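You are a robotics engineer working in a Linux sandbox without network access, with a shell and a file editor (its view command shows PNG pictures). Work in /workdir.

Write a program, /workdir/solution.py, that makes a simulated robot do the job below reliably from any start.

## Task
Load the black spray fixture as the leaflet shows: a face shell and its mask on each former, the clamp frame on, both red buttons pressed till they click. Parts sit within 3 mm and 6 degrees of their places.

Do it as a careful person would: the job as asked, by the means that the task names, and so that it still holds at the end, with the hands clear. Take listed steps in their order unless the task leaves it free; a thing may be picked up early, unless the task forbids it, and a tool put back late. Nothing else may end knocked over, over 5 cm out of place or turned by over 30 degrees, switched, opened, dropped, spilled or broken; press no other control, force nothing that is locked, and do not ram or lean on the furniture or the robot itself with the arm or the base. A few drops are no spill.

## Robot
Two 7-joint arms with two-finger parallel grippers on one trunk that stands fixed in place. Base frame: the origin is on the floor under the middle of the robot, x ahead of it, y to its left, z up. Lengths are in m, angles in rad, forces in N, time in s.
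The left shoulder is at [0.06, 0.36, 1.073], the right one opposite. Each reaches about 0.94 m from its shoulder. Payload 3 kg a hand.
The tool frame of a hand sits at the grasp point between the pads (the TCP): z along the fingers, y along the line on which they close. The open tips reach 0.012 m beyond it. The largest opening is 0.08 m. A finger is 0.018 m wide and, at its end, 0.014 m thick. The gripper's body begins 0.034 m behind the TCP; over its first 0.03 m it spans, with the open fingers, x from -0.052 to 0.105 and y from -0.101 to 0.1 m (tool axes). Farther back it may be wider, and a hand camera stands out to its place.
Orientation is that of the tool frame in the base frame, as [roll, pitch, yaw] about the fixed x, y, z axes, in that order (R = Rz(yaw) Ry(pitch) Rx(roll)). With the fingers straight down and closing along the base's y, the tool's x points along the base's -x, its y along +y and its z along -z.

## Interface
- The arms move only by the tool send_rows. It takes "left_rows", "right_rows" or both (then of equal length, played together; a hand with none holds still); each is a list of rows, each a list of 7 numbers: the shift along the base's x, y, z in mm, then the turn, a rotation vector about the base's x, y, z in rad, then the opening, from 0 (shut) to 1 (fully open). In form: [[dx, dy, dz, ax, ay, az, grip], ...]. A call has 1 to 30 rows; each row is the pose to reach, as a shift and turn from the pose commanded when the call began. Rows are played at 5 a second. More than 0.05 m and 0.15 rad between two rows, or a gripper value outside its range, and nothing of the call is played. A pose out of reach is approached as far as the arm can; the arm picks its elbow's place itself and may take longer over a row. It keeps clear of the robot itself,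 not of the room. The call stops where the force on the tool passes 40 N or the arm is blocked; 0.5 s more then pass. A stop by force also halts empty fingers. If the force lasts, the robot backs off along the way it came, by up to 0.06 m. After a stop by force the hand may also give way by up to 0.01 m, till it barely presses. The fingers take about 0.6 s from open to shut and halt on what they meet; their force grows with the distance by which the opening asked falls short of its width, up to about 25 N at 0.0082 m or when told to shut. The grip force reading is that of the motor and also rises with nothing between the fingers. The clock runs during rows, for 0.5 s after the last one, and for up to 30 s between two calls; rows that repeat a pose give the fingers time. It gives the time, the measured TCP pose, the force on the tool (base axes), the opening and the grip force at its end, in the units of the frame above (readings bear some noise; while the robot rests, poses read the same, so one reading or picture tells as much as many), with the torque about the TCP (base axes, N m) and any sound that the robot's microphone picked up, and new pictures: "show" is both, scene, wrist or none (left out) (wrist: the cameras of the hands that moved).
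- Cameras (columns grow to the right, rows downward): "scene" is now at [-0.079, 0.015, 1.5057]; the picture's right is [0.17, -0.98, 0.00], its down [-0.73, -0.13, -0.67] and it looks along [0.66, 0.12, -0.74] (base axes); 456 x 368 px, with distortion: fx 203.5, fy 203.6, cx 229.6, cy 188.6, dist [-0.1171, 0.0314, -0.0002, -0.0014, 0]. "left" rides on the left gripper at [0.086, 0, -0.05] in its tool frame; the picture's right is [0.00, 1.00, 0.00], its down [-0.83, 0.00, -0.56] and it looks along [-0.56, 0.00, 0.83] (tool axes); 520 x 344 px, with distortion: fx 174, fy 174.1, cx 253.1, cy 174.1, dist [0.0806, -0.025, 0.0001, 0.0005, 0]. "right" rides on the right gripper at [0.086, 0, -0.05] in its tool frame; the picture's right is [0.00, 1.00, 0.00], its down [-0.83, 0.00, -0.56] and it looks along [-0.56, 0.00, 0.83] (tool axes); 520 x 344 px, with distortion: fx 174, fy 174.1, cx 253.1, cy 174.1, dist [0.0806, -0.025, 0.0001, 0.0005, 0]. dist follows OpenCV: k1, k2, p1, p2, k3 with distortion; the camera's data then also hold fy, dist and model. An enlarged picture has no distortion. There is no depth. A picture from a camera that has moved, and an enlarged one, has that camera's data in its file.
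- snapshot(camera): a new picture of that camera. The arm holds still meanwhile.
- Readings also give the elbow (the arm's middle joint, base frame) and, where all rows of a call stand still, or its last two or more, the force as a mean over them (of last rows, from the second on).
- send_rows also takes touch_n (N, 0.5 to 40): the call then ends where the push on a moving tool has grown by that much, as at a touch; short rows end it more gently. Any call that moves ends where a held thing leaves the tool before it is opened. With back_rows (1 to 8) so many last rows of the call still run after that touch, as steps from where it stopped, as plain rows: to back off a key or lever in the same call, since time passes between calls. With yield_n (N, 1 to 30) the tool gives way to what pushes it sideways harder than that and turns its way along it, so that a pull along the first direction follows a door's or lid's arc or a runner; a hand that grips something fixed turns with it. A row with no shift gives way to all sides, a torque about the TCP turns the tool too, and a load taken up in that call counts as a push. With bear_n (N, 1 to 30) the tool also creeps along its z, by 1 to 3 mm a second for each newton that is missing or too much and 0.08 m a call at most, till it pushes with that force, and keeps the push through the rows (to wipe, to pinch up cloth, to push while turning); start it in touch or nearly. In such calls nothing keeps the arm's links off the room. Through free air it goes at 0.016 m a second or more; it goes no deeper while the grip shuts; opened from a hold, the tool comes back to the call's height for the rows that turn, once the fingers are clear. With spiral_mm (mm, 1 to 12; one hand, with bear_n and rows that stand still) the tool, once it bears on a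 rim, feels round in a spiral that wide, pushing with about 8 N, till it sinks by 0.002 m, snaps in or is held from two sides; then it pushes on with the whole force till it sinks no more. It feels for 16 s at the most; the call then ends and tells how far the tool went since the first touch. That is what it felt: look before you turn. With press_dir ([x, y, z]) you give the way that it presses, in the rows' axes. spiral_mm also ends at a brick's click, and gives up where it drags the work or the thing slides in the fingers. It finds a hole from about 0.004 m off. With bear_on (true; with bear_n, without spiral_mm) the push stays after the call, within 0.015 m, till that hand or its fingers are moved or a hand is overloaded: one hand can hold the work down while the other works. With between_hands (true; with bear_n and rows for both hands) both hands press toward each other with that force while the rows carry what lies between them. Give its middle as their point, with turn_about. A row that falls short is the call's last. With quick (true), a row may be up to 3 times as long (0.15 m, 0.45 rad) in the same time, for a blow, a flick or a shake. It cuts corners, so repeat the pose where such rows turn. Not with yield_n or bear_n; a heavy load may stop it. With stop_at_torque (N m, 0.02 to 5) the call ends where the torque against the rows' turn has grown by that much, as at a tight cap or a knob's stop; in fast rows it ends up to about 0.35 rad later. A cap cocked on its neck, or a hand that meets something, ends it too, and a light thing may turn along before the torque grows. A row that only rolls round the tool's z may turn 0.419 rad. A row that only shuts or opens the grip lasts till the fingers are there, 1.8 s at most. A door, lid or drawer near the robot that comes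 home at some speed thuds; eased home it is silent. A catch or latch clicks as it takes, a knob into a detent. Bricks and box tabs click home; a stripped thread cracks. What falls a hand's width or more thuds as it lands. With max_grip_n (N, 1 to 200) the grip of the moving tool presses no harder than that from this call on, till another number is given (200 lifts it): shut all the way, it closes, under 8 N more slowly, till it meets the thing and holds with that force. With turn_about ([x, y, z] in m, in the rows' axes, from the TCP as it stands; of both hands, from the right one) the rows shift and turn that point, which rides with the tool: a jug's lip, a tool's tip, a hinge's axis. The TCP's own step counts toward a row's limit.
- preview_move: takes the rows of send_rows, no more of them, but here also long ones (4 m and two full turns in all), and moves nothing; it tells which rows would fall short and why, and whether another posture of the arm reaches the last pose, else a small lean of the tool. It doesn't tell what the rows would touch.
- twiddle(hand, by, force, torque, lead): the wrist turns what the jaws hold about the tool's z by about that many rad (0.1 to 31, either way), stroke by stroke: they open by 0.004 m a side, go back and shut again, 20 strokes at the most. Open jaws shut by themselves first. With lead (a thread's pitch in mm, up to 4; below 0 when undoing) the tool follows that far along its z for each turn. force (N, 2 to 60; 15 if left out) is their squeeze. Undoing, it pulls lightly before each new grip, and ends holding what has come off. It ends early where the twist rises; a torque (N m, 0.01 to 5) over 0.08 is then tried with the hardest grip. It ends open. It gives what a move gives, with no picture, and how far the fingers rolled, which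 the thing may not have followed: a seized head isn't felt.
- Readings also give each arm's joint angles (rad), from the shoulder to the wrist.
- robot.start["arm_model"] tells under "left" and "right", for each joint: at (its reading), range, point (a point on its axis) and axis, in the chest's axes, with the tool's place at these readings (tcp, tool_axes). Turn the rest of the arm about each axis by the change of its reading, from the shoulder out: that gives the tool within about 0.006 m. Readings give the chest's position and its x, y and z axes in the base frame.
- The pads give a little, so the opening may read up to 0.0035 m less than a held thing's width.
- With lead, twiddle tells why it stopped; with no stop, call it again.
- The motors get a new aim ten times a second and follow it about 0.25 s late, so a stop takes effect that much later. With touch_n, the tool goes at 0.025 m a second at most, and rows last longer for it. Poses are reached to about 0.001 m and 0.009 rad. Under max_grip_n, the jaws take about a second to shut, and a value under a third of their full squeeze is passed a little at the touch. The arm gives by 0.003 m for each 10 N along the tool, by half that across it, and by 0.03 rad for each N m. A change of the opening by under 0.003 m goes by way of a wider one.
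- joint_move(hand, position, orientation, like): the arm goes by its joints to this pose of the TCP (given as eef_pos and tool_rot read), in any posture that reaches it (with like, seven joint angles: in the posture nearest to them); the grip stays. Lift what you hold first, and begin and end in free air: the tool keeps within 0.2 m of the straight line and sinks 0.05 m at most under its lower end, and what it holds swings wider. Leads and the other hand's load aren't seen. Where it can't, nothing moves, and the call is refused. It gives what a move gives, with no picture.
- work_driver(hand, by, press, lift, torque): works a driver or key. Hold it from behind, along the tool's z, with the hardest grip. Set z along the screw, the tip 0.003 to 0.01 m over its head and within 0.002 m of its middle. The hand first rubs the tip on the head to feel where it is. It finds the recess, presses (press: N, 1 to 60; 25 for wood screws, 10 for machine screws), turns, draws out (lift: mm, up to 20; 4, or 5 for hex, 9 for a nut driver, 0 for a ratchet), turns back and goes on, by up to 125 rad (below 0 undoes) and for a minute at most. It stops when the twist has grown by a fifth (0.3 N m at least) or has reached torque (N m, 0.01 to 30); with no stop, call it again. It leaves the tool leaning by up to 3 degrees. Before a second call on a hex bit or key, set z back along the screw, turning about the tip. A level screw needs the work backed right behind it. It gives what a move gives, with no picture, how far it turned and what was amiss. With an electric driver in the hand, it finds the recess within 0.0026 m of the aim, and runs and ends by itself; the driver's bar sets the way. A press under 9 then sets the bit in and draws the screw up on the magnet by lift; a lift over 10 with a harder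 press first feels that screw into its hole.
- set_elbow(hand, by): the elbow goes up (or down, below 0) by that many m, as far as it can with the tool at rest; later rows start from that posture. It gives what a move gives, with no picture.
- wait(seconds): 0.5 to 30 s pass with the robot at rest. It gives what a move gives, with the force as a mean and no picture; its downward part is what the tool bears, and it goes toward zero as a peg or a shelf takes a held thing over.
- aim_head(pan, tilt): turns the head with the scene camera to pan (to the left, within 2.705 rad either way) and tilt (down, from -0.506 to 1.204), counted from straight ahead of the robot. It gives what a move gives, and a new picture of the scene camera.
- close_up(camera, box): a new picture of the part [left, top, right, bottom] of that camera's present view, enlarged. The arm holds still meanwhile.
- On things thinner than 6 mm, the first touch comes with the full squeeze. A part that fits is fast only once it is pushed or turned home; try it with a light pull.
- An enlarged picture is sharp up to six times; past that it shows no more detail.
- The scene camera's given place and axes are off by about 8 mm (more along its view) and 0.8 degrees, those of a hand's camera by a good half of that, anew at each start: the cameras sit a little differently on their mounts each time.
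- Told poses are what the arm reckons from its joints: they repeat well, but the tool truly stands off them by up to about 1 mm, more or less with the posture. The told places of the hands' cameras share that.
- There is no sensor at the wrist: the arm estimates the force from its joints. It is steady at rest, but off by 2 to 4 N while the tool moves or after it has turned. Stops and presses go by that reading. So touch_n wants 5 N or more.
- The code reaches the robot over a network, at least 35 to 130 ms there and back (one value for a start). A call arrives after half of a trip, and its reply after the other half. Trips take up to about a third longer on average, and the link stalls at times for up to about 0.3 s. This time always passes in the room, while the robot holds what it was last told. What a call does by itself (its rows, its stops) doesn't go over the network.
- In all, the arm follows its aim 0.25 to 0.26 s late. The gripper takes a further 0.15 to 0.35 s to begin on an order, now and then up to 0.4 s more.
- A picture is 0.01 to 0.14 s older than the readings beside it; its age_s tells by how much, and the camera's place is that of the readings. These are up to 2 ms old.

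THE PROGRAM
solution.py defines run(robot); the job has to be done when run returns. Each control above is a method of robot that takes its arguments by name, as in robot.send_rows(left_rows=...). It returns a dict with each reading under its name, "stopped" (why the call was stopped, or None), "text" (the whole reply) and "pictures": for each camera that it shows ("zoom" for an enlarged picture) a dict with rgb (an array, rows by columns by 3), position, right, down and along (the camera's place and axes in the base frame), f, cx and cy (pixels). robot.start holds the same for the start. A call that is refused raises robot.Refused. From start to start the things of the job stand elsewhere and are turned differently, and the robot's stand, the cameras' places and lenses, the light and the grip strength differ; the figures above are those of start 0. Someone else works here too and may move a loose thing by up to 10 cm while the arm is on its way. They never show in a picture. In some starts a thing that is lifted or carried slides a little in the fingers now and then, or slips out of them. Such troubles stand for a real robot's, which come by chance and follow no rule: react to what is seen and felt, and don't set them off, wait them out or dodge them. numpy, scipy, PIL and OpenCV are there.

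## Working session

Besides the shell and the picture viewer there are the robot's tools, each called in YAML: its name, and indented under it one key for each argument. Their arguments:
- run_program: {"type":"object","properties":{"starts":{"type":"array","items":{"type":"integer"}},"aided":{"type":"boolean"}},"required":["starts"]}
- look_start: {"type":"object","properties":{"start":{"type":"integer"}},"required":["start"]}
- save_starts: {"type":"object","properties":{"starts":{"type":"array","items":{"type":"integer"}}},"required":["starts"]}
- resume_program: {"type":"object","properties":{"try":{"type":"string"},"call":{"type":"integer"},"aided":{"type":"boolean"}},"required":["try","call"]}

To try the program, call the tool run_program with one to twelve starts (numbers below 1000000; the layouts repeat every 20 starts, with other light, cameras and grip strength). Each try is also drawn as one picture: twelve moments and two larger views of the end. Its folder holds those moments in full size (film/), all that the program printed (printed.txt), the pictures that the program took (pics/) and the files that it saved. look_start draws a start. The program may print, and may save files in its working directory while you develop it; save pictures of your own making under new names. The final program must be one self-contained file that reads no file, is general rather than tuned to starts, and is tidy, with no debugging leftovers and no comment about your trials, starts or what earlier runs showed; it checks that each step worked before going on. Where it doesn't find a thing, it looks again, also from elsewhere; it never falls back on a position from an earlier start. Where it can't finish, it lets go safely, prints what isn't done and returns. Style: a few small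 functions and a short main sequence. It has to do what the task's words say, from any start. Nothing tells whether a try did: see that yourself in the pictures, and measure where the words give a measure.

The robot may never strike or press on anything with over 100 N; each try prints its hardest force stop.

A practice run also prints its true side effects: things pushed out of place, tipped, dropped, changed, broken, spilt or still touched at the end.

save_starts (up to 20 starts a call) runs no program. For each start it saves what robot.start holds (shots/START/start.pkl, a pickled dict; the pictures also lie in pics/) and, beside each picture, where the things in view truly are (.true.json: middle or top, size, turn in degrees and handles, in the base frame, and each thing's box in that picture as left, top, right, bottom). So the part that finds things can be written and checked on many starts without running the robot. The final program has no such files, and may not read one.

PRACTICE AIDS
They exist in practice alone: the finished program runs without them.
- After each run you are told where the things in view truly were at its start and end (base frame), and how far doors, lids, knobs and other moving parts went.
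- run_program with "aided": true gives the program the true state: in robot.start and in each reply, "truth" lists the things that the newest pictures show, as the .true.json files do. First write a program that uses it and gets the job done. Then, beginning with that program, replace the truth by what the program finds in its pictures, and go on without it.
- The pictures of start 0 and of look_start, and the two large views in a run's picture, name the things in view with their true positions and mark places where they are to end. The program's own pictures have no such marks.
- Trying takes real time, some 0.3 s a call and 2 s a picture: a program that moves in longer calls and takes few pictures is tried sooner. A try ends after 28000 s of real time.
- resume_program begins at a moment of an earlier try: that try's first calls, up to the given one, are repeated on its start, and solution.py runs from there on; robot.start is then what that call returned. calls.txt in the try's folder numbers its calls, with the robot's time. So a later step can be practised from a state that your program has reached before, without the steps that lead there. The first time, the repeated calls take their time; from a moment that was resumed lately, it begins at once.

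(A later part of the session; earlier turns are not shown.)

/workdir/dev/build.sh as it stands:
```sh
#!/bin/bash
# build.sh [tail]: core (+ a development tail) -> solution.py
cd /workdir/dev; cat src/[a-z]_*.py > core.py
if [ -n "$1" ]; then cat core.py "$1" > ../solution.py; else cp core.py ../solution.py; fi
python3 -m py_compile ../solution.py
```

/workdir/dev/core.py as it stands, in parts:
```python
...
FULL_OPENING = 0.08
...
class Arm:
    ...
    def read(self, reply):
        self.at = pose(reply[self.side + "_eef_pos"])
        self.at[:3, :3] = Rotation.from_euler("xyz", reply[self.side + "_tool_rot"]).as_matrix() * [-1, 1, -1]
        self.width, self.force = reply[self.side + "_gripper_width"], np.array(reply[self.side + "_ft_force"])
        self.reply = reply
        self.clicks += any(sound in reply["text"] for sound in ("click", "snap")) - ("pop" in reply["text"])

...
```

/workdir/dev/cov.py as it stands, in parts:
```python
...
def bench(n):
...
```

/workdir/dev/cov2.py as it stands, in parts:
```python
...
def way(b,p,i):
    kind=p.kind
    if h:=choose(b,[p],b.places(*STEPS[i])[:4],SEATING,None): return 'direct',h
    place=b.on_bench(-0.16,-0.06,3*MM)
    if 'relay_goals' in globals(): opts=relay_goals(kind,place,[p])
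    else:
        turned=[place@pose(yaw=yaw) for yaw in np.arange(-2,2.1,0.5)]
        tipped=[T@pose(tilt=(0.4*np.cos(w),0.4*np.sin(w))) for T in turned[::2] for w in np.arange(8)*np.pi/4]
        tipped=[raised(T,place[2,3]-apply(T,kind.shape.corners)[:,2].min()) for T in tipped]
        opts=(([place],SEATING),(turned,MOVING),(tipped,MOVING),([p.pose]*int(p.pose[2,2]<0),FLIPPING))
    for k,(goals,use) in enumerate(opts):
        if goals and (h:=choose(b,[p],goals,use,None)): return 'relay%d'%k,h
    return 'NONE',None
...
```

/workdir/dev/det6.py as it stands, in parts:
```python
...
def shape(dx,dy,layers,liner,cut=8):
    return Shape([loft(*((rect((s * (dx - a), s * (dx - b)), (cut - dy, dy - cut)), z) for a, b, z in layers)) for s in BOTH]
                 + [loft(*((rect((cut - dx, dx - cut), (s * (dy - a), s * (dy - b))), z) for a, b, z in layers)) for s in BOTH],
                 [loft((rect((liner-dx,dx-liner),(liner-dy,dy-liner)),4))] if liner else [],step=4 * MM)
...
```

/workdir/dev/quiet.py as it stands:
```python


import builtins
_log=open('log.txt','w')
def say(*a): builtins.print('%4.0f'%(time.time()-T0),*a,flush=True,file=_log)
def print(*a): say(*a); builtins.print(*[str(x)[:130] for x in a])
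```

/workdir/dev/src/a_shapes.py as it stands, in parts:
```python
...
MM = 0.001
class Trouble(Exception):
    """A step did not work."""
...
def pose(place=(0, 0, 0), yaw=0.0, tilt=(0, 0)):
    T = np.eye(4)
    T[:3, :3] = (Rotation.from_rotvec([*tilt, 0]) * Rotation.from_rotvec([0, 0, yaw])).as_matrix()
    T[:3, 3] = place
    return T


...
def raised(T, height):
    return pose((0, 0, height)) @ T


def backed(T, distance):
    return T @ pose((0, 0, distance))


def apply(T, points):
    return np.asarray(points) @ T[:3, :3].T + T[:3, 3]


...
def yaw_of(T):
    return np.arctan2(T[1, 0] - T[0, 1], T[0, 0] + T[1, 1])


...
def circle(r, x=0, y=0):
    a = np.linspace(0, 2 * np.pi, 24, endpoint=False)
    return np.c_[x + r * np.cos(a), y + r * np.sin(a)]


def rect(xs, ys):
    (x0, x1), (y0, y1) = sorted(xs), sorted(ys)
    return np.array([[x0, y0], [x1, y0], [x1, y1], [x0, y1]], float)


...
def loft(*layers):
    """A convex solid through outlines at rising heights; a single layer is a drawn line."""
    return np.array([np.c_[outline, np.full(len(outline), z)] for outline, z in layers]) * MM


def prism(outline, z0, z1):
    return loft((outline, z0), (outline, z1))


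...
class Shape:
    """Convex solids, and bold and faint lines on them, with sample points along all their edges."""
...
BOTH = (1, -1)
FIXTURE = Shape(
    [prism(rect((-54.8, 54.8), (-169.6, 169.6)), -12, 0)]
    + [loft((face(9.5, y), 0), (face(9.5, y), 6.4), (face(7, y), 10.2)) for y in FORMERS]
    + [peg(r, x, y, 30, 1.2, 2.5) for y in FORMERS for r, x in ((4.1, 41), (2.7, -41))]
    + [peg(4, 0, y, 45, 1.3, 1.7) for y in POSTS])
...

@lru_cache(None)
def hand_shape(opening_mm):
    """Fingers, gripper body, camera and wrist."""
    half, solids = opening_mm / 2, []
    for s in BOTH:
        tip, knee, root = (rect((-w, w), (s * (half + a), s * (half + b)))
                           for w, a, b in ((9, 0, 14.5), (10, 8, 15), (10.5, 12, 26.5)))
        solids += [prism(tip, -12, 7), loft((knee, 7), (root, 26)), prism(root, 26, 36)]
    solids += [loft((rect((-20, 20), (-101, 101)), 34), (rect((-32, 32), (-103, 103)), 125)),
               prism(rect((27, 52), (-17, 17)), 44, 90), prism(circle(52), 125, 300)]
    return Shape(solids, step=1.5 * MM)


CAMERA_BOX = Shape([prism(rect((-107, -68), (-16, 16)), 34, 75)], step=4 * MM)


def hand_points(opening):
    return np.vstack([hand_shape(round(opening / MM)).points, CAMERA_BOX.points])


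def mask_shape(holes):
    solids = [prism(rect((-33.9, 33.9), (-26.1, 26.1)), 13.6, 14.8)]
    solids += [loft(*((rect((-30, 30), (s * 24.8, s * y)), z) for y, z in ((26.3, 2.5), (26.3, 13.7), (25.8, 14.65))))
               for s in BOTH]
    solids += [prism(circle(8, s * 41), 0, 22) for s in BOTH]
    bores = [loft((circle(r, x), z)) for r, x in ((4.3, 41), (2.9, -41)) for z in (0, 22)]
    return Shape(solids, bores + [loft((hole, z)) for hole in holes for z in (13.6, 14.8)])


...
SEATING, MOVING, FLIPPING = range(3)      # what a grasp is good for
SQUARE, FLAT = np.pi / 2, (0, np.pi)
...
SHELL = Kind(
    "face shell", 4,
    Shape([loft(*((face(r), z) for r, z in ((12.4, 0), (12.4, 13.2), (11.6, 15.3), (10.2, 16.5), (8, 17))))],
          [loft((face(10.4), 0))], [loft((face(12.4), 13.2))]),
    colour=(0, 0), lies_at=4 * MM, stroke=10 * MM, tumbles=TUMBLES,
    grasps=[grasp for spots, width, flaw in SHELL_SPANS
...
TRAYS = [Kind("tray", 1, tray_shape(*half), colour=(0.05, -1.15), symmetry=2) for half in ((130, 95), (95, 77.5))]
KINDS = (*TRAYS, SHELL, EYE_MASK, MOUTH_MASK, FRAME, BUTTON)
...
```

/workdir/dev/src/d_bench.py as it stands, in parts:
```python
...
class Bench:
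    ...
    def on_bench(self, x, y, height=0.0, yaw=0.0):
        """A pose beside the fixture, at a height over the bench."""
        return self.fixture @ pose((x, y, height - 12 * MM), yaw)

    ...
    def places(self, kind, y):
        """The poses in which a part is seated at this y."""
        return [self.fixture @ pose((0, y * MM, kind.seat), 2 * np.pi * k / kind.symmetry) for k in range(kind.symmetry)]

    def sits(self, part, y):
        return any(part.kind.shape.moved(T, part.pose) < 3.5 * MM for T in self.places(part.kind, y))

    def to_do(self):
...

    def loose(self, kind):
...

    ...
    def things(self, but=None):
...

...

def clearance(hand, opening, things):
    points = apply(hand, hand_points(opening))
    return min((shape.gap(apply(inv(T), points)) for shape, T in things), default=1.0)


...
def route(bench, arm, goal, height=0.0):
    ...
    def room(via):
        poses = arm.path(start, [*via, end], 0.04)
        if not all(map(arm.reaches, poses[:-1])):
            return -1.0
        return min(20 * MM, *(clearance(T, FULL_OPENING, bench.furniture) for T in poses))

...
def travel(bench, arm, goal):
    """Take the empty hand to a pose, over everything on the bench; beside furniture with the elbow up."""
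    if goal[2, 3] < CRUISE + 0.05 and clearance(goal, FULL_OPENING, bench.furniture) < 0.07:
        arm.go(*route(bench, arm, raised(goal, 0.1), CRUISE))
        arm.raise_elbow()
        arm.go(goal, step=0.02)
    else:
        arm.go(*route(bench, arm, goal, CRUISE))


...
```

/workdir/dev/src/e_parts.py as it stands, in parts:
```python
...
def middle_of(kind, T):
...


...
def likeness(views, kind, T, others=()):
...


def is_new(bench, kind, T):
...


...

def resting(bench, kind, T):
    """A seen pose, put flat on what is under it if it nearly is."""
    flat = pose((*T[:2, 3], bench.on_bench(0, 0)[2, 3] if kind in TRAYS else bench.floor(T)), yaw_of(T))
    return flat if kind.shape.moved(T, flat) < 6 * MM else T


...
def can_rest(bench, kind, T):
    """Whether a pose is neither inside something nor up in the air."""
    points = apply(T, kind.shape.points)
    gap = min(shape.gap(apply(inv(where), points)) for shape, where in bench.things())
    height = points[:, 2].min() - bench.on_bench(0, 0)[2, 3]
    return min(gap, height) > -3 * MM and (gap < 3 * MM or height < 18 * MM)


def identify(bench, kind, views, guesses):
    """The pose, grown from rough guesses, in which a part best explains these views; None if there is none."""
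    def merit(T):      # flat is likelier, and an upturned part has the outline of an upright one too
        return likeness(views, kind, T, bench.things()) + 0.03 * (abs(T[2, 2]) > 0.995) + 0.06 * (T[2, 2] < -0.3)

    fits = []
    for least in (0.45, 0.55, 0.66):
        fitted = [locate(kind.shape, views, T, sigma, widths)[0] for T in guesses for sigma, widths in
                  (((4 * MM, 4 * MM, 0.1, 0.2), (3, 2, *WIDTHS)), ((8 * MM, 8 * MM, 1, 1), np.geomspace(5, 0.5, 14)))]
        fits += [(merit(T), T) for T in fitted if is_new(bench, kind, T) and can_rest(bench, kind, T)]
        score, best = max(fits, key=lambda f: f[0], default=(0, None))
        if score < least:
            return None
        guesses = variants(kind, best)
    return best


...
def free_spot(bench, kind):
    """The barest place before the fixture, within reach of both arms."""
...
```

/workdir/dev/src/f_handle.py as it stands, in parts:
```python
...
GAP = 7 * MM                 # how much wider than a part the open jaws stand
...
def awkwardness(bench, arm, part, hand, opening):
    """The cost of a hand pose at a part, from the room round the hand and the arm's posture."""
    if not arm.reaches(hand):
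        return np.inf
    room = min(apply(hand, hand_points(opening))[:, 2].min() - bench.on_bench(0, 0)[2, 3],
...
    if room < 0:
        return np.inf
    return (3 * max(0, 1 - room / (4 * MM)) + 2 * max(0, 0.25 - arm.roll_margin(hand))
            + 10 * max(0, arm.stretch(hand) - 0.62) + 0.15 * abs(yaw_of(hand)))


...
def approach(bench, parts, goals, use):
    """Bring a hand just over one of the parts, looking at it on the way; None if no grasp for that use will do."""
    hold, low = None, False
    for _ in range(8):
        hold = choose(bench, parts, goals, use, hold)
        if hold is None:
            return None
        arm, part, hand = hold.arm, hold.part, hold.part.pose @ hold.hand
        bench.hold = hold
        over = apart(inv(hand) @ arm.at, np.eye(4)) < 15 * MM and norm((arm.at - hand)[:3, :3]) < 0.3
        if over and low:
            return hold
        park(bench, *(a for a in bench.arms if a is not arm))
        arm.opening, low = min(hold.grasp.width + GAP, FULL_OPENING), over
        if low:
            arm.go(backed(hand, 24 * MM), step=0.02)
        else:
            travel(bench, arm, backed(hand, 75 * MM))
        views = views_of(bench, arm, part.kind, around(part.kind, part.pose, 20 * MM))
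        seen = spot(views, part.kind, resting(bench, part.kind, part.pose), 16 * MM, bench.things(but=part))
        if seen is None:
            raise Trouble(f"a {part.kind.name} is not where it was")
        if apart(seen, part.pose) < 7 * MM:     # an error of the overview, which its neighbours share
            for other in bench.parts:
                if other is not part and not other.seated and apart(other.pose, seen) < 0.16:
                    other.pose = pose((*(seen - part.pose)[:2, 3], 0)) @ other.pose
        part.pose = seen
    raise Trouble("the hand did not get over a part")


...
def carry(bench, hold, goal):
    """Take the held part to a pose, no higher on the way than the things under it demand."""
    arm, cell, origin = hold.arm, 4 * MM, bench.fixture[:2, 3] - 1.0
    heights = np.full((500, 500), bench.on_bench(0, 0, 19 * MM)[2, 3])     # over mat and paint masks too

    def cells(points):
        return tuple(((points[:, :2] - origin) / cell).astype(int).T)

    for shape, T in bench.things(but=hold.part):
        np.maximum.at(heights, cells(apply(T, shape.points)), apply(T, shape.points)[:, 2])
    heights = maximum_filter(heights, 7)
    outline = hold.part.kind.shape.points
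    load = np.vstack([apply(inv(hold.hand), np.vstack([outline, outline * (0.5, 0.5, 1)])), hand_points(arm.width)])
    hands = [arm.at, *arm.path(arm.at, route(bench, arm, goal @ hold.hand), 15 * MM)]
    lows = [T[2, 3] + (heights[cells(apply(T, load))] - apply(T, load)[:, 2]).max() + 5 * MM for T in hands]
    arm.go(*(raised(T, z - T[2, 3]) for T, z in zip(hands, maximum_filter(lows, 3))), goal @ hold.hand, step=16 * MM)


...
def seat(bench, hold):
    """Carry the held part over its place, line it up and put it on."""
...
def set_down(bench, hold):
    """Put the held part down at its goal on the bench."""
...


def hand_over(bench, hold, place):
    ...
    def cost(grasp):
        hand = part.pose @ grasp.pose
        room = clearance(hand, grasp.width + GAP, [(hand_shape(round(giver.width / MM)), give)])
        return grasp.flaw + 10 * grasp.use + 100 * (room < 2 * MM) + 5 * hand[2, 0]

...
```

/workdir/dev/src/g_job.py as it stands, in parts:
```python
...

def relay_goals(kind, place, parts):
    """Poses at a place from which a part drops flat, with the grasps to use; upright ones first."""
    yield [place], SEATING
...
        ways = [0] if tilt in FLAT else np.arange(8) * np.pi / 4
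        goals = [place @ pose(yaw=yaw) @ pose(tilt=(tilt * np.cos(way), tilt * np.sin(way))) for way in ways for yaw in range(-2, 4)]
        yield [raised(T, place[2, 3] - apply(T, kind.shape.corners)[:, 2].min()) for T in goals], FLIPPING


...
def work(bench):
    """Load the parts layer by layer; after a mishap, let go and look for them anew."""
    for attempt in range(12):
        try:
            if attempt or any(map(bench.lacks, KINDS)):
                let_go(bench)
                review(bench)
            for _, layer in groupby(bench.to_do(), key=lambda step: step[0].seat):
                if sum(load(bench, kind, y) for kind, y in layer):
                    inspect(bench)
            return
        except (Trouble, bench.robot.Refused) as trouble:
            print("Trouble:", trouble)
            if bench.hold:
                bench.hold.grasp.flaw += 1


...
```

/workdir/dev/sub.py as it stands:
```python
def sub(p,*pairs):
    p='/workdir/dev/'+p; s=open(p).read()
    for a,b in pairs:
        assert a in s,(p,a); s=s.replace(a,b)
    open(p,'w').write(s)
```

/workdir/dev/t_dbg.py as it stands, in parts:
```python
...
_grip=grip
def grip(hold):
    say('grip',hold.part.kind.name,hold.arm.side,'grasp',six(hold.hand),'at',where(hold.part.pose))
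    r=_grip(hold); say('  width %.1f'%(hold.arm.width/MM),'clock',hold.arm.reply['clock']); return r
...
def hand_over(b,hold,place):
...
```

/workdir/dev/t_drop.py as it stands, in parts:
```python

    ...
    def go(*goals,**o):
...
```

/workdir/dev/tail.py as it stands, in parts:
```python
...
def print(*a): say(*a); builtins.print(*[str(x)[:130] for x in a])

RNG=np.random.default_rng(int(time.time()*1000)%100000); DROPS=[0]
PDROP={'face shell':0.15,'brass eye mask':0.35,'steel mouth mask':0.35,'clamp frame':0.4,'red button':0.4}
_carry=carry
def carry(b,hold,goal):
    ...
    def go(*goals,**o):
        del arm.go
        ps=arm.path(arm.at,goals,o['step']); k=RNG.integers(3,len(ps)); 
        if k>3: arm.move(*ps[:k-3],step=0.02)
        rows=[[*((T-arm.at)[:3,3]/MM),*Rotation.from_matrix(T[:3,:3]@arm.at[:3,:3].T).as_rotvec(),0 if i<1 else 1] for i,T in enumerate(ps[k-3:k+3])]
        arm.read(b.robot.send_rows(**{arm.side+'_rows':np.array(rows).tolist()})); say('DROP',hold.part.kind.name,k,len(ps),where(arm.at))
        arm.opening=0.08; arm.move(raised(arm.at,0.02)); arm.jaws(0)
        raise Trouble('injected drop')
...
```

```bash
cd /workdir/dev; python3 - <<'E'
from sub import sub
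s=open('src/a_shapes.py').read()
a,b=s.index('@lru_cache(None)\ndef hand_shape'),s.index('def mask_shape')
s=s[:a]+'''@lru_cache(None)
def hand_shape(opening_mm, bulk=False):
    """Fingers, gripper body and wrist; its bulk also takes in the camera and the way that the fingertips come."""
    half, solids = opening_mm / 2, []
    for s in BOTH:
        tip, knee, root = (rect((-w, w), (s * (half + a), s * (half + b)))
                           for w, a, b in ((9, 0, 14.5), (10, 8, 15), (10.5, 12, 26.5)))
        solids += [prism(tip, -12, 36 if bulk else 7), loft((knee, 7), (root, 26)), prism(root, 26, 36)]
    solids += [loft((rect((-20, 20), (-101, 101)), 34), (rect((-32, 32), (-103, 103)), 125)),
               prism(rect((27, 52), (-17, 17)), 44, 90), prism(circle(52), 125, 300)]
    return Shape(solids + bulk * [prism(rect((-107, -68), (-16, 16)), 34, 75)], step=3 * MM)


def hand_bulk(opening):
    return hand_shape(round(opening / MM), True)


'''+s[b:]
open('src/a_shapes.py','w').write(s)
sub('src/d_bench.py',
('''def clearance(hand, opening, things):
    points = apply(hand, hand_points(opening))
    return min((shape.gap(apply(inv(T), points)) for shape, T in things), default=1.0)
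''','''def clearance(shape, T, things):
    """The room between a shape and the nearest of these things, at least."""
    return min(min(other.gap(apply(inv(where) @ T, shape.points)), shape.gap(apply(inv(T) @ where, other.points)))
               for other, where in things)
'''),
('clearance(T, FULL_OPENING, bench.furniture)','clearance(hand_bulk(FULL_OPENING), T, bench.furniture)'),
('clearance(goal, FULL_OPENING, bench.furniture)','clearance(hand_bulk(FULL_OPENING), goal, bench.furniture)'),
('''        return min(20 * MM, *(clearance''','''        return min(20 * MM, *(clearance'''))
sub('src/d_bench.py',('''    return min(min(other.gap(apply(inv(where) @ T, shape.points)), shape.gap(apply(inv(T) @ where, other.points)))
               for other, where in things)
''','''    return min((min(other.gap(apply(inv(where) @ T, shape.points)), shape.gap(apply(inv(T) @ where, other.points)))
                for other, where in things), default=1.0)
'''))
sub('src/f_handle.py',
('''    room = min(apply(hand, hand_points(opening))[:, 2].min() - bench.on_bench(0, 0)[2, 3],
               clearance(hand, opening, bench.things(but=part)), clearance(hand, opening, bench.furniture) / 4 - 1.5 * MM)
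''','''    bulk = hand_bulk(opening)
    room = min(apply(hand, bulk.corners)[:, 2].min() - bench.on_bench(0, 0)[2, 3],
               clearance(bulk, hand, bench.things(but=part)), clearance(bulk, hand, bench.furniture) / 4 - 1.5 * MM)
'''),
('hand_points(arm.width)])','hand_bulk(arm.width).points])'),
('clearance(hand, grasp.width + GAP, [(','clearance(hand_bulk(grasp.width + GAP), hand, [('),
('arm.go(backed(hand, 24 * MM), step=0.02)','arm.go(backed(hand, 24 * MM), step=5 * MM, touch_n=12)'))
sub('src/e_parts.py',
('''def resting(bench, kind, T):
    """A seen pose, put flat on what is under it if it nearly is."""
    flat = pose((*T[:2, 3], bench.on_bench(0, 0)[2, 3] if kind in TRAYS else bench.floor(T)), yaw_of(T))
''','''def flattened(bench, kind, T):
    """The nearest pose that lies flat, either way up, on what is under it."""
    over, floor = pose(tilt=(np.pi * (T[2, 2] < 0), 0)), bench.on_bench(0, 0)[2, 3] if kind in TRAYS else bench.floor(T)
    return pose((*middle_of(kind, T)[:2, 3], floor + kind.shape.middle[2]), yaw_of(T @ over)) @ over @ pose(-kind.shape.middle)


def resting(bench, kind, T):
    """A seen pose, put flat if it nearly is."""
    flat = flattened(bench, kind, T)
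'''),
('''    points = apply(T, kind.shape.points)
    gap = min(shape.gap(apply(inv(where), points)) for shape, where in bench.things())
    height = points[:, 2].min() - bench.on_bench(0, 0)[2, 3]
''','''    gap = min(shape.gap(apply(inv(where) @ T, kind.shape.points)) for shape, where in bench.things())
    height = apply(T, kind.shape.corners)[:, 2].min() - bench.on_bench(0, 0)[2, 3]
'''),
('''        return likeness(views, kind, T, bench.things()) + 0.03 * (abs(T[2, 2]) > 0.995) + 0.06 * (T[2, 2] < -0.3)
''','''        return (likeness(views, kind, T, bench.things()) - 0.2 * (not can_rest(bench, kind, T))
                + 0.03 * (abs(T[2, 2]) > 0.998) + 0.06 * (T[2, 2] < -0.3))
'''),
('for least in (0.45, 0.55, 0.66):','for least in (0.3, 0.45, 0.66):'),
(' if is_new(bench, kind, T) and can_rest(bench, kind, T)]',' if is_new(bench, kind, T)]'))
s=open('src/g_job.py').read()
a,b=s.index('def relay_goals('),s.index('    grip(hold)\n    seat(')
s=s[:a]+'''def relay_goals(kind, place):
    """Poses at a place from which a part drops flat, with the grasps to use; upright ones first."""
    yield [place], SEATING
    for tilt in (0, 0.4, np.pi, np.pi - 0.4, 0.8, np.pi - 0.8, np.pi - 1.2, SQUARE):
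        ways = [0] if tilt in FLAT else np.arange(8) * np.pi / 4
        goals = [place @ pose(yaw=yaw) @ pose(tilt=(tilt * np.cos(way), tilt * np.sin(way))) for way in ways for yaw in range(-2, 4)]
        yield [raised(T, place[2, 3] - apply(T, kind.shape.corners)[:, 2].min()) for T in goals], FLIPPING


def relay(bench, parts):
    """Put one of the parts down in the open, if possible upright, so that it can be taken to its place."""
    kind = parts[0].kind
    place = free_spot(bench, kind)
    for goals, use in relay_goals(kind, place):
        if hold := approach(bench, parts, goals, use):
            grip(hold)
            set_down(bench, hand_over(bench, hold, place) if hold.grasp.use == FLIPPING else hold)
            hold.part.pose = flattened(bench, kind, hold.part.pose)
            return [hold.part]
    bench.parts.remove(parts[0])
    raise Trouble(f"no hand can take the {kind.name}")


def fetch(bench, kind, y):
    """Bring a hand over a part that it can seat at this y. One that lies on the fixture goes first."""
    parts = [p for p in bench.loose(kind) if clearance(kind.shape, p.pose, [(FIXTURE, bench.fixture)]) < 20 * MM]
    parts = parts or bench.loose(kind)
    if not parts:
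        raise Trouble(f"no {kind.name} was found")
    for _ in range(4):
        if hold := approach(bench, parts, bench.places(kind, y), SEATING):
            return hold
        parts = relay(bench, parts)
    raise Trouble(f"no hand can take the {kind.name} to its place")


def put_on(bench, kind, y):
    """Put a part of this kind on its place, and see that it sits."""
    hold = fetch(bench, kind, y)
'''+s[b:]
open('src/g_job.py','w').write(s)
sub('src/g_job.py',
('''    for attempt in range(12):
        try:
            if attempt or any(map(bench.lacks, KINDS)):''','''    mishaps = []      # how many steps were left at each
    while mishaps.count(len(bench.to_do())) < 8:
        try:
            if mishaps or any(map(bench.lacks, KINDS)):'''),
('''            print("Trouble:", trouble)
''','''            print("Trouble:", trouble)
            mishaps.append(len(bench.to_do()))
'''))
sub('cov2.py',('relay_goals(kind,place,[p])','relay_goals(kind,place)'))
E
grep -n "hand_points\|CAMERA_BOX" src/*.py t_dbg.py t_drop.py; ./build.sh; python3 cov2.py 0 4 2 & (python3 cov2.py 4 8;python3 cov2.py 8 9; python3 cov.py 0) > p.out; wait; cat p.out
```

```text
flat {'NONE': 1, 'direct': 8, 'relay0': 7}
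5-25 {'direct': 25, 'relay0': 11, 'relay1': 1}
25-50 {'direct': 5, 'relay0': 5, 'relay1': 4}
side {'NONE': 2, 'relay1': 4, 'relay2': 1, 'relay3': 2, 'relay5': 1, 'relay7': 2}
130-155 {'relay3': 12}
155-175 {'relay3': 12}
inv {'relay3': 17}
3 of 120 160:t0(-6,-295,0) 224:t125(31,-120,21) 310:t121(31,-118,21)
205 s
flat {'direct': 25, 'relay0': 2, 'relay1': 1}
5-25 {'direct': 25, 'relay0': 1}
25-50 {'direct': 14}
side {'direct': 2, 'relay1': 1, 'relay2': 1, 'relay3': 1}
130-155 {'relay3': 3}
155-175 {'relay3': 1}
inv {'relay3': 3}
0 of 80 
26 s
flat {'direct': 7}
5-25 {'direct': 18, 'relay0': 1}
25-50 {'direct': 7, 'relay0': 1, 'relay2': 3}
side {'relay2': 3}
130-155 {}
155-175 {}
inv {}
0 of 40 
15 s
0 13 [('steel', 'turned 12.5'), ('face ', 'direct 2.0'), ('face ', 'direct 2.0'), ('face ', 'direct 2.0')]
1 13 [('clamp', 'direct 1.0'), ('face ', 'direct 2.0'), ('face ', 'direct 2.0'), ('face ', 'direct 2.0')]
2 12 [('brass', 'direct 0.4'), ('face ', 'direct 2.0'), ('face ', 'direct 2.0'), ('face ', 'direct 2.0')]
3 12 [('clamp', 'direct 1.0'), ('face ', 'direct 2.0'), ('face ', 'direct 2.0'), ('face ', 'direct 2.0')]
4 13 [('steel', 'direct 3.0'), ('steel', 'direct 3.0'), ('face ', 'direct 2.0'), ('face ', 'direct 2.0')]
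5 12 [('steel', 'direct 0.4'), ('face ', 'direct 2.0')]
6 13 [('face ', 'direct 2.0'), ('face ', 'direct 2.0'), ('face ', 'direct 2.0')]
7 13 [('face ', 'direct 2.0'), ('face ', 'direct 2.0'), ('face ', 'direct 2.0')]
8 12 [('face ', 'direct 2.0'), ('face ', 'direct 2.0'), ('face ', 'direct 2.0')]
9 13 [('face ', 'direct 2.0'), ('face ', 'direct 2.0')]
10 12 [('face ', 'direct 2.0'), ('face ', 'direct 2.0')]
11 13 [('face ', 'direct 2.0'), ('face ', 'direct 2.0')]
12 13 [('face ', 'direct 2.0'), ('face ', 'direct 2.0'), ('face ', 'direct 2.0')]
13 12 [('face ', 'direct 2.0'), ('face ', 'direct 2.0')]
14 13 [('face ', 'direct 2.0'), ('face ', 'direct 2.0'), ('face ', 'direct 2.0'), ('face ', 'direct 2.0')]
15 12 [('face ', 'direct 2.0'), ('face ', 'direct 2.0'), ('face ', 'direct 2.0')]
16 13 [('steel', 'direct 0.4'), ('face ', 'direct 2.0'), ('face ', 'direct 2.0'), ('face ', 'direct 2.0')]
17 13 [('clamp', 'direct 1.0'), ('face ', 'direct 2.0'), ('face ', 'direct 2.0')]
18 13 [('clamp', 'direct 1.0'), ('face ', 'direct 2.0'), ('face ', 'direct 2.0')]
19 12 [('face ', 'direct 2.0'), ('face ', 'direct 2.0')]
```

```bash
cd /workdir/dev; python3 - <<'E'
from sub import sub
sub('t_drop.py',("PDROP={'face shell':0.15,'brass eye mask':0.35,'steel mouth mask':0.35,'clamp frame':0.4,'red button':0.4}","PDROP={'face shell':0.35,'brass eye mask':0.2,'steel mouth mask':0.2,'clamp frame':0.4,'red button':0.3}"),
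("k=RNG.integers(3,len(ps)); ","k=RNG.integers(3,len(ps)); h=RNG.uniform(0,0.04)*(hold.part.kind is SHELL); ps=[raised(T,h*min(1,i/4)) for i,T in enumerate(ps)]"))
E
cat t_dbg.py quiet.py t_drop.py > tail.py; ./build.sh tail.py
```

```text
(no output)
```

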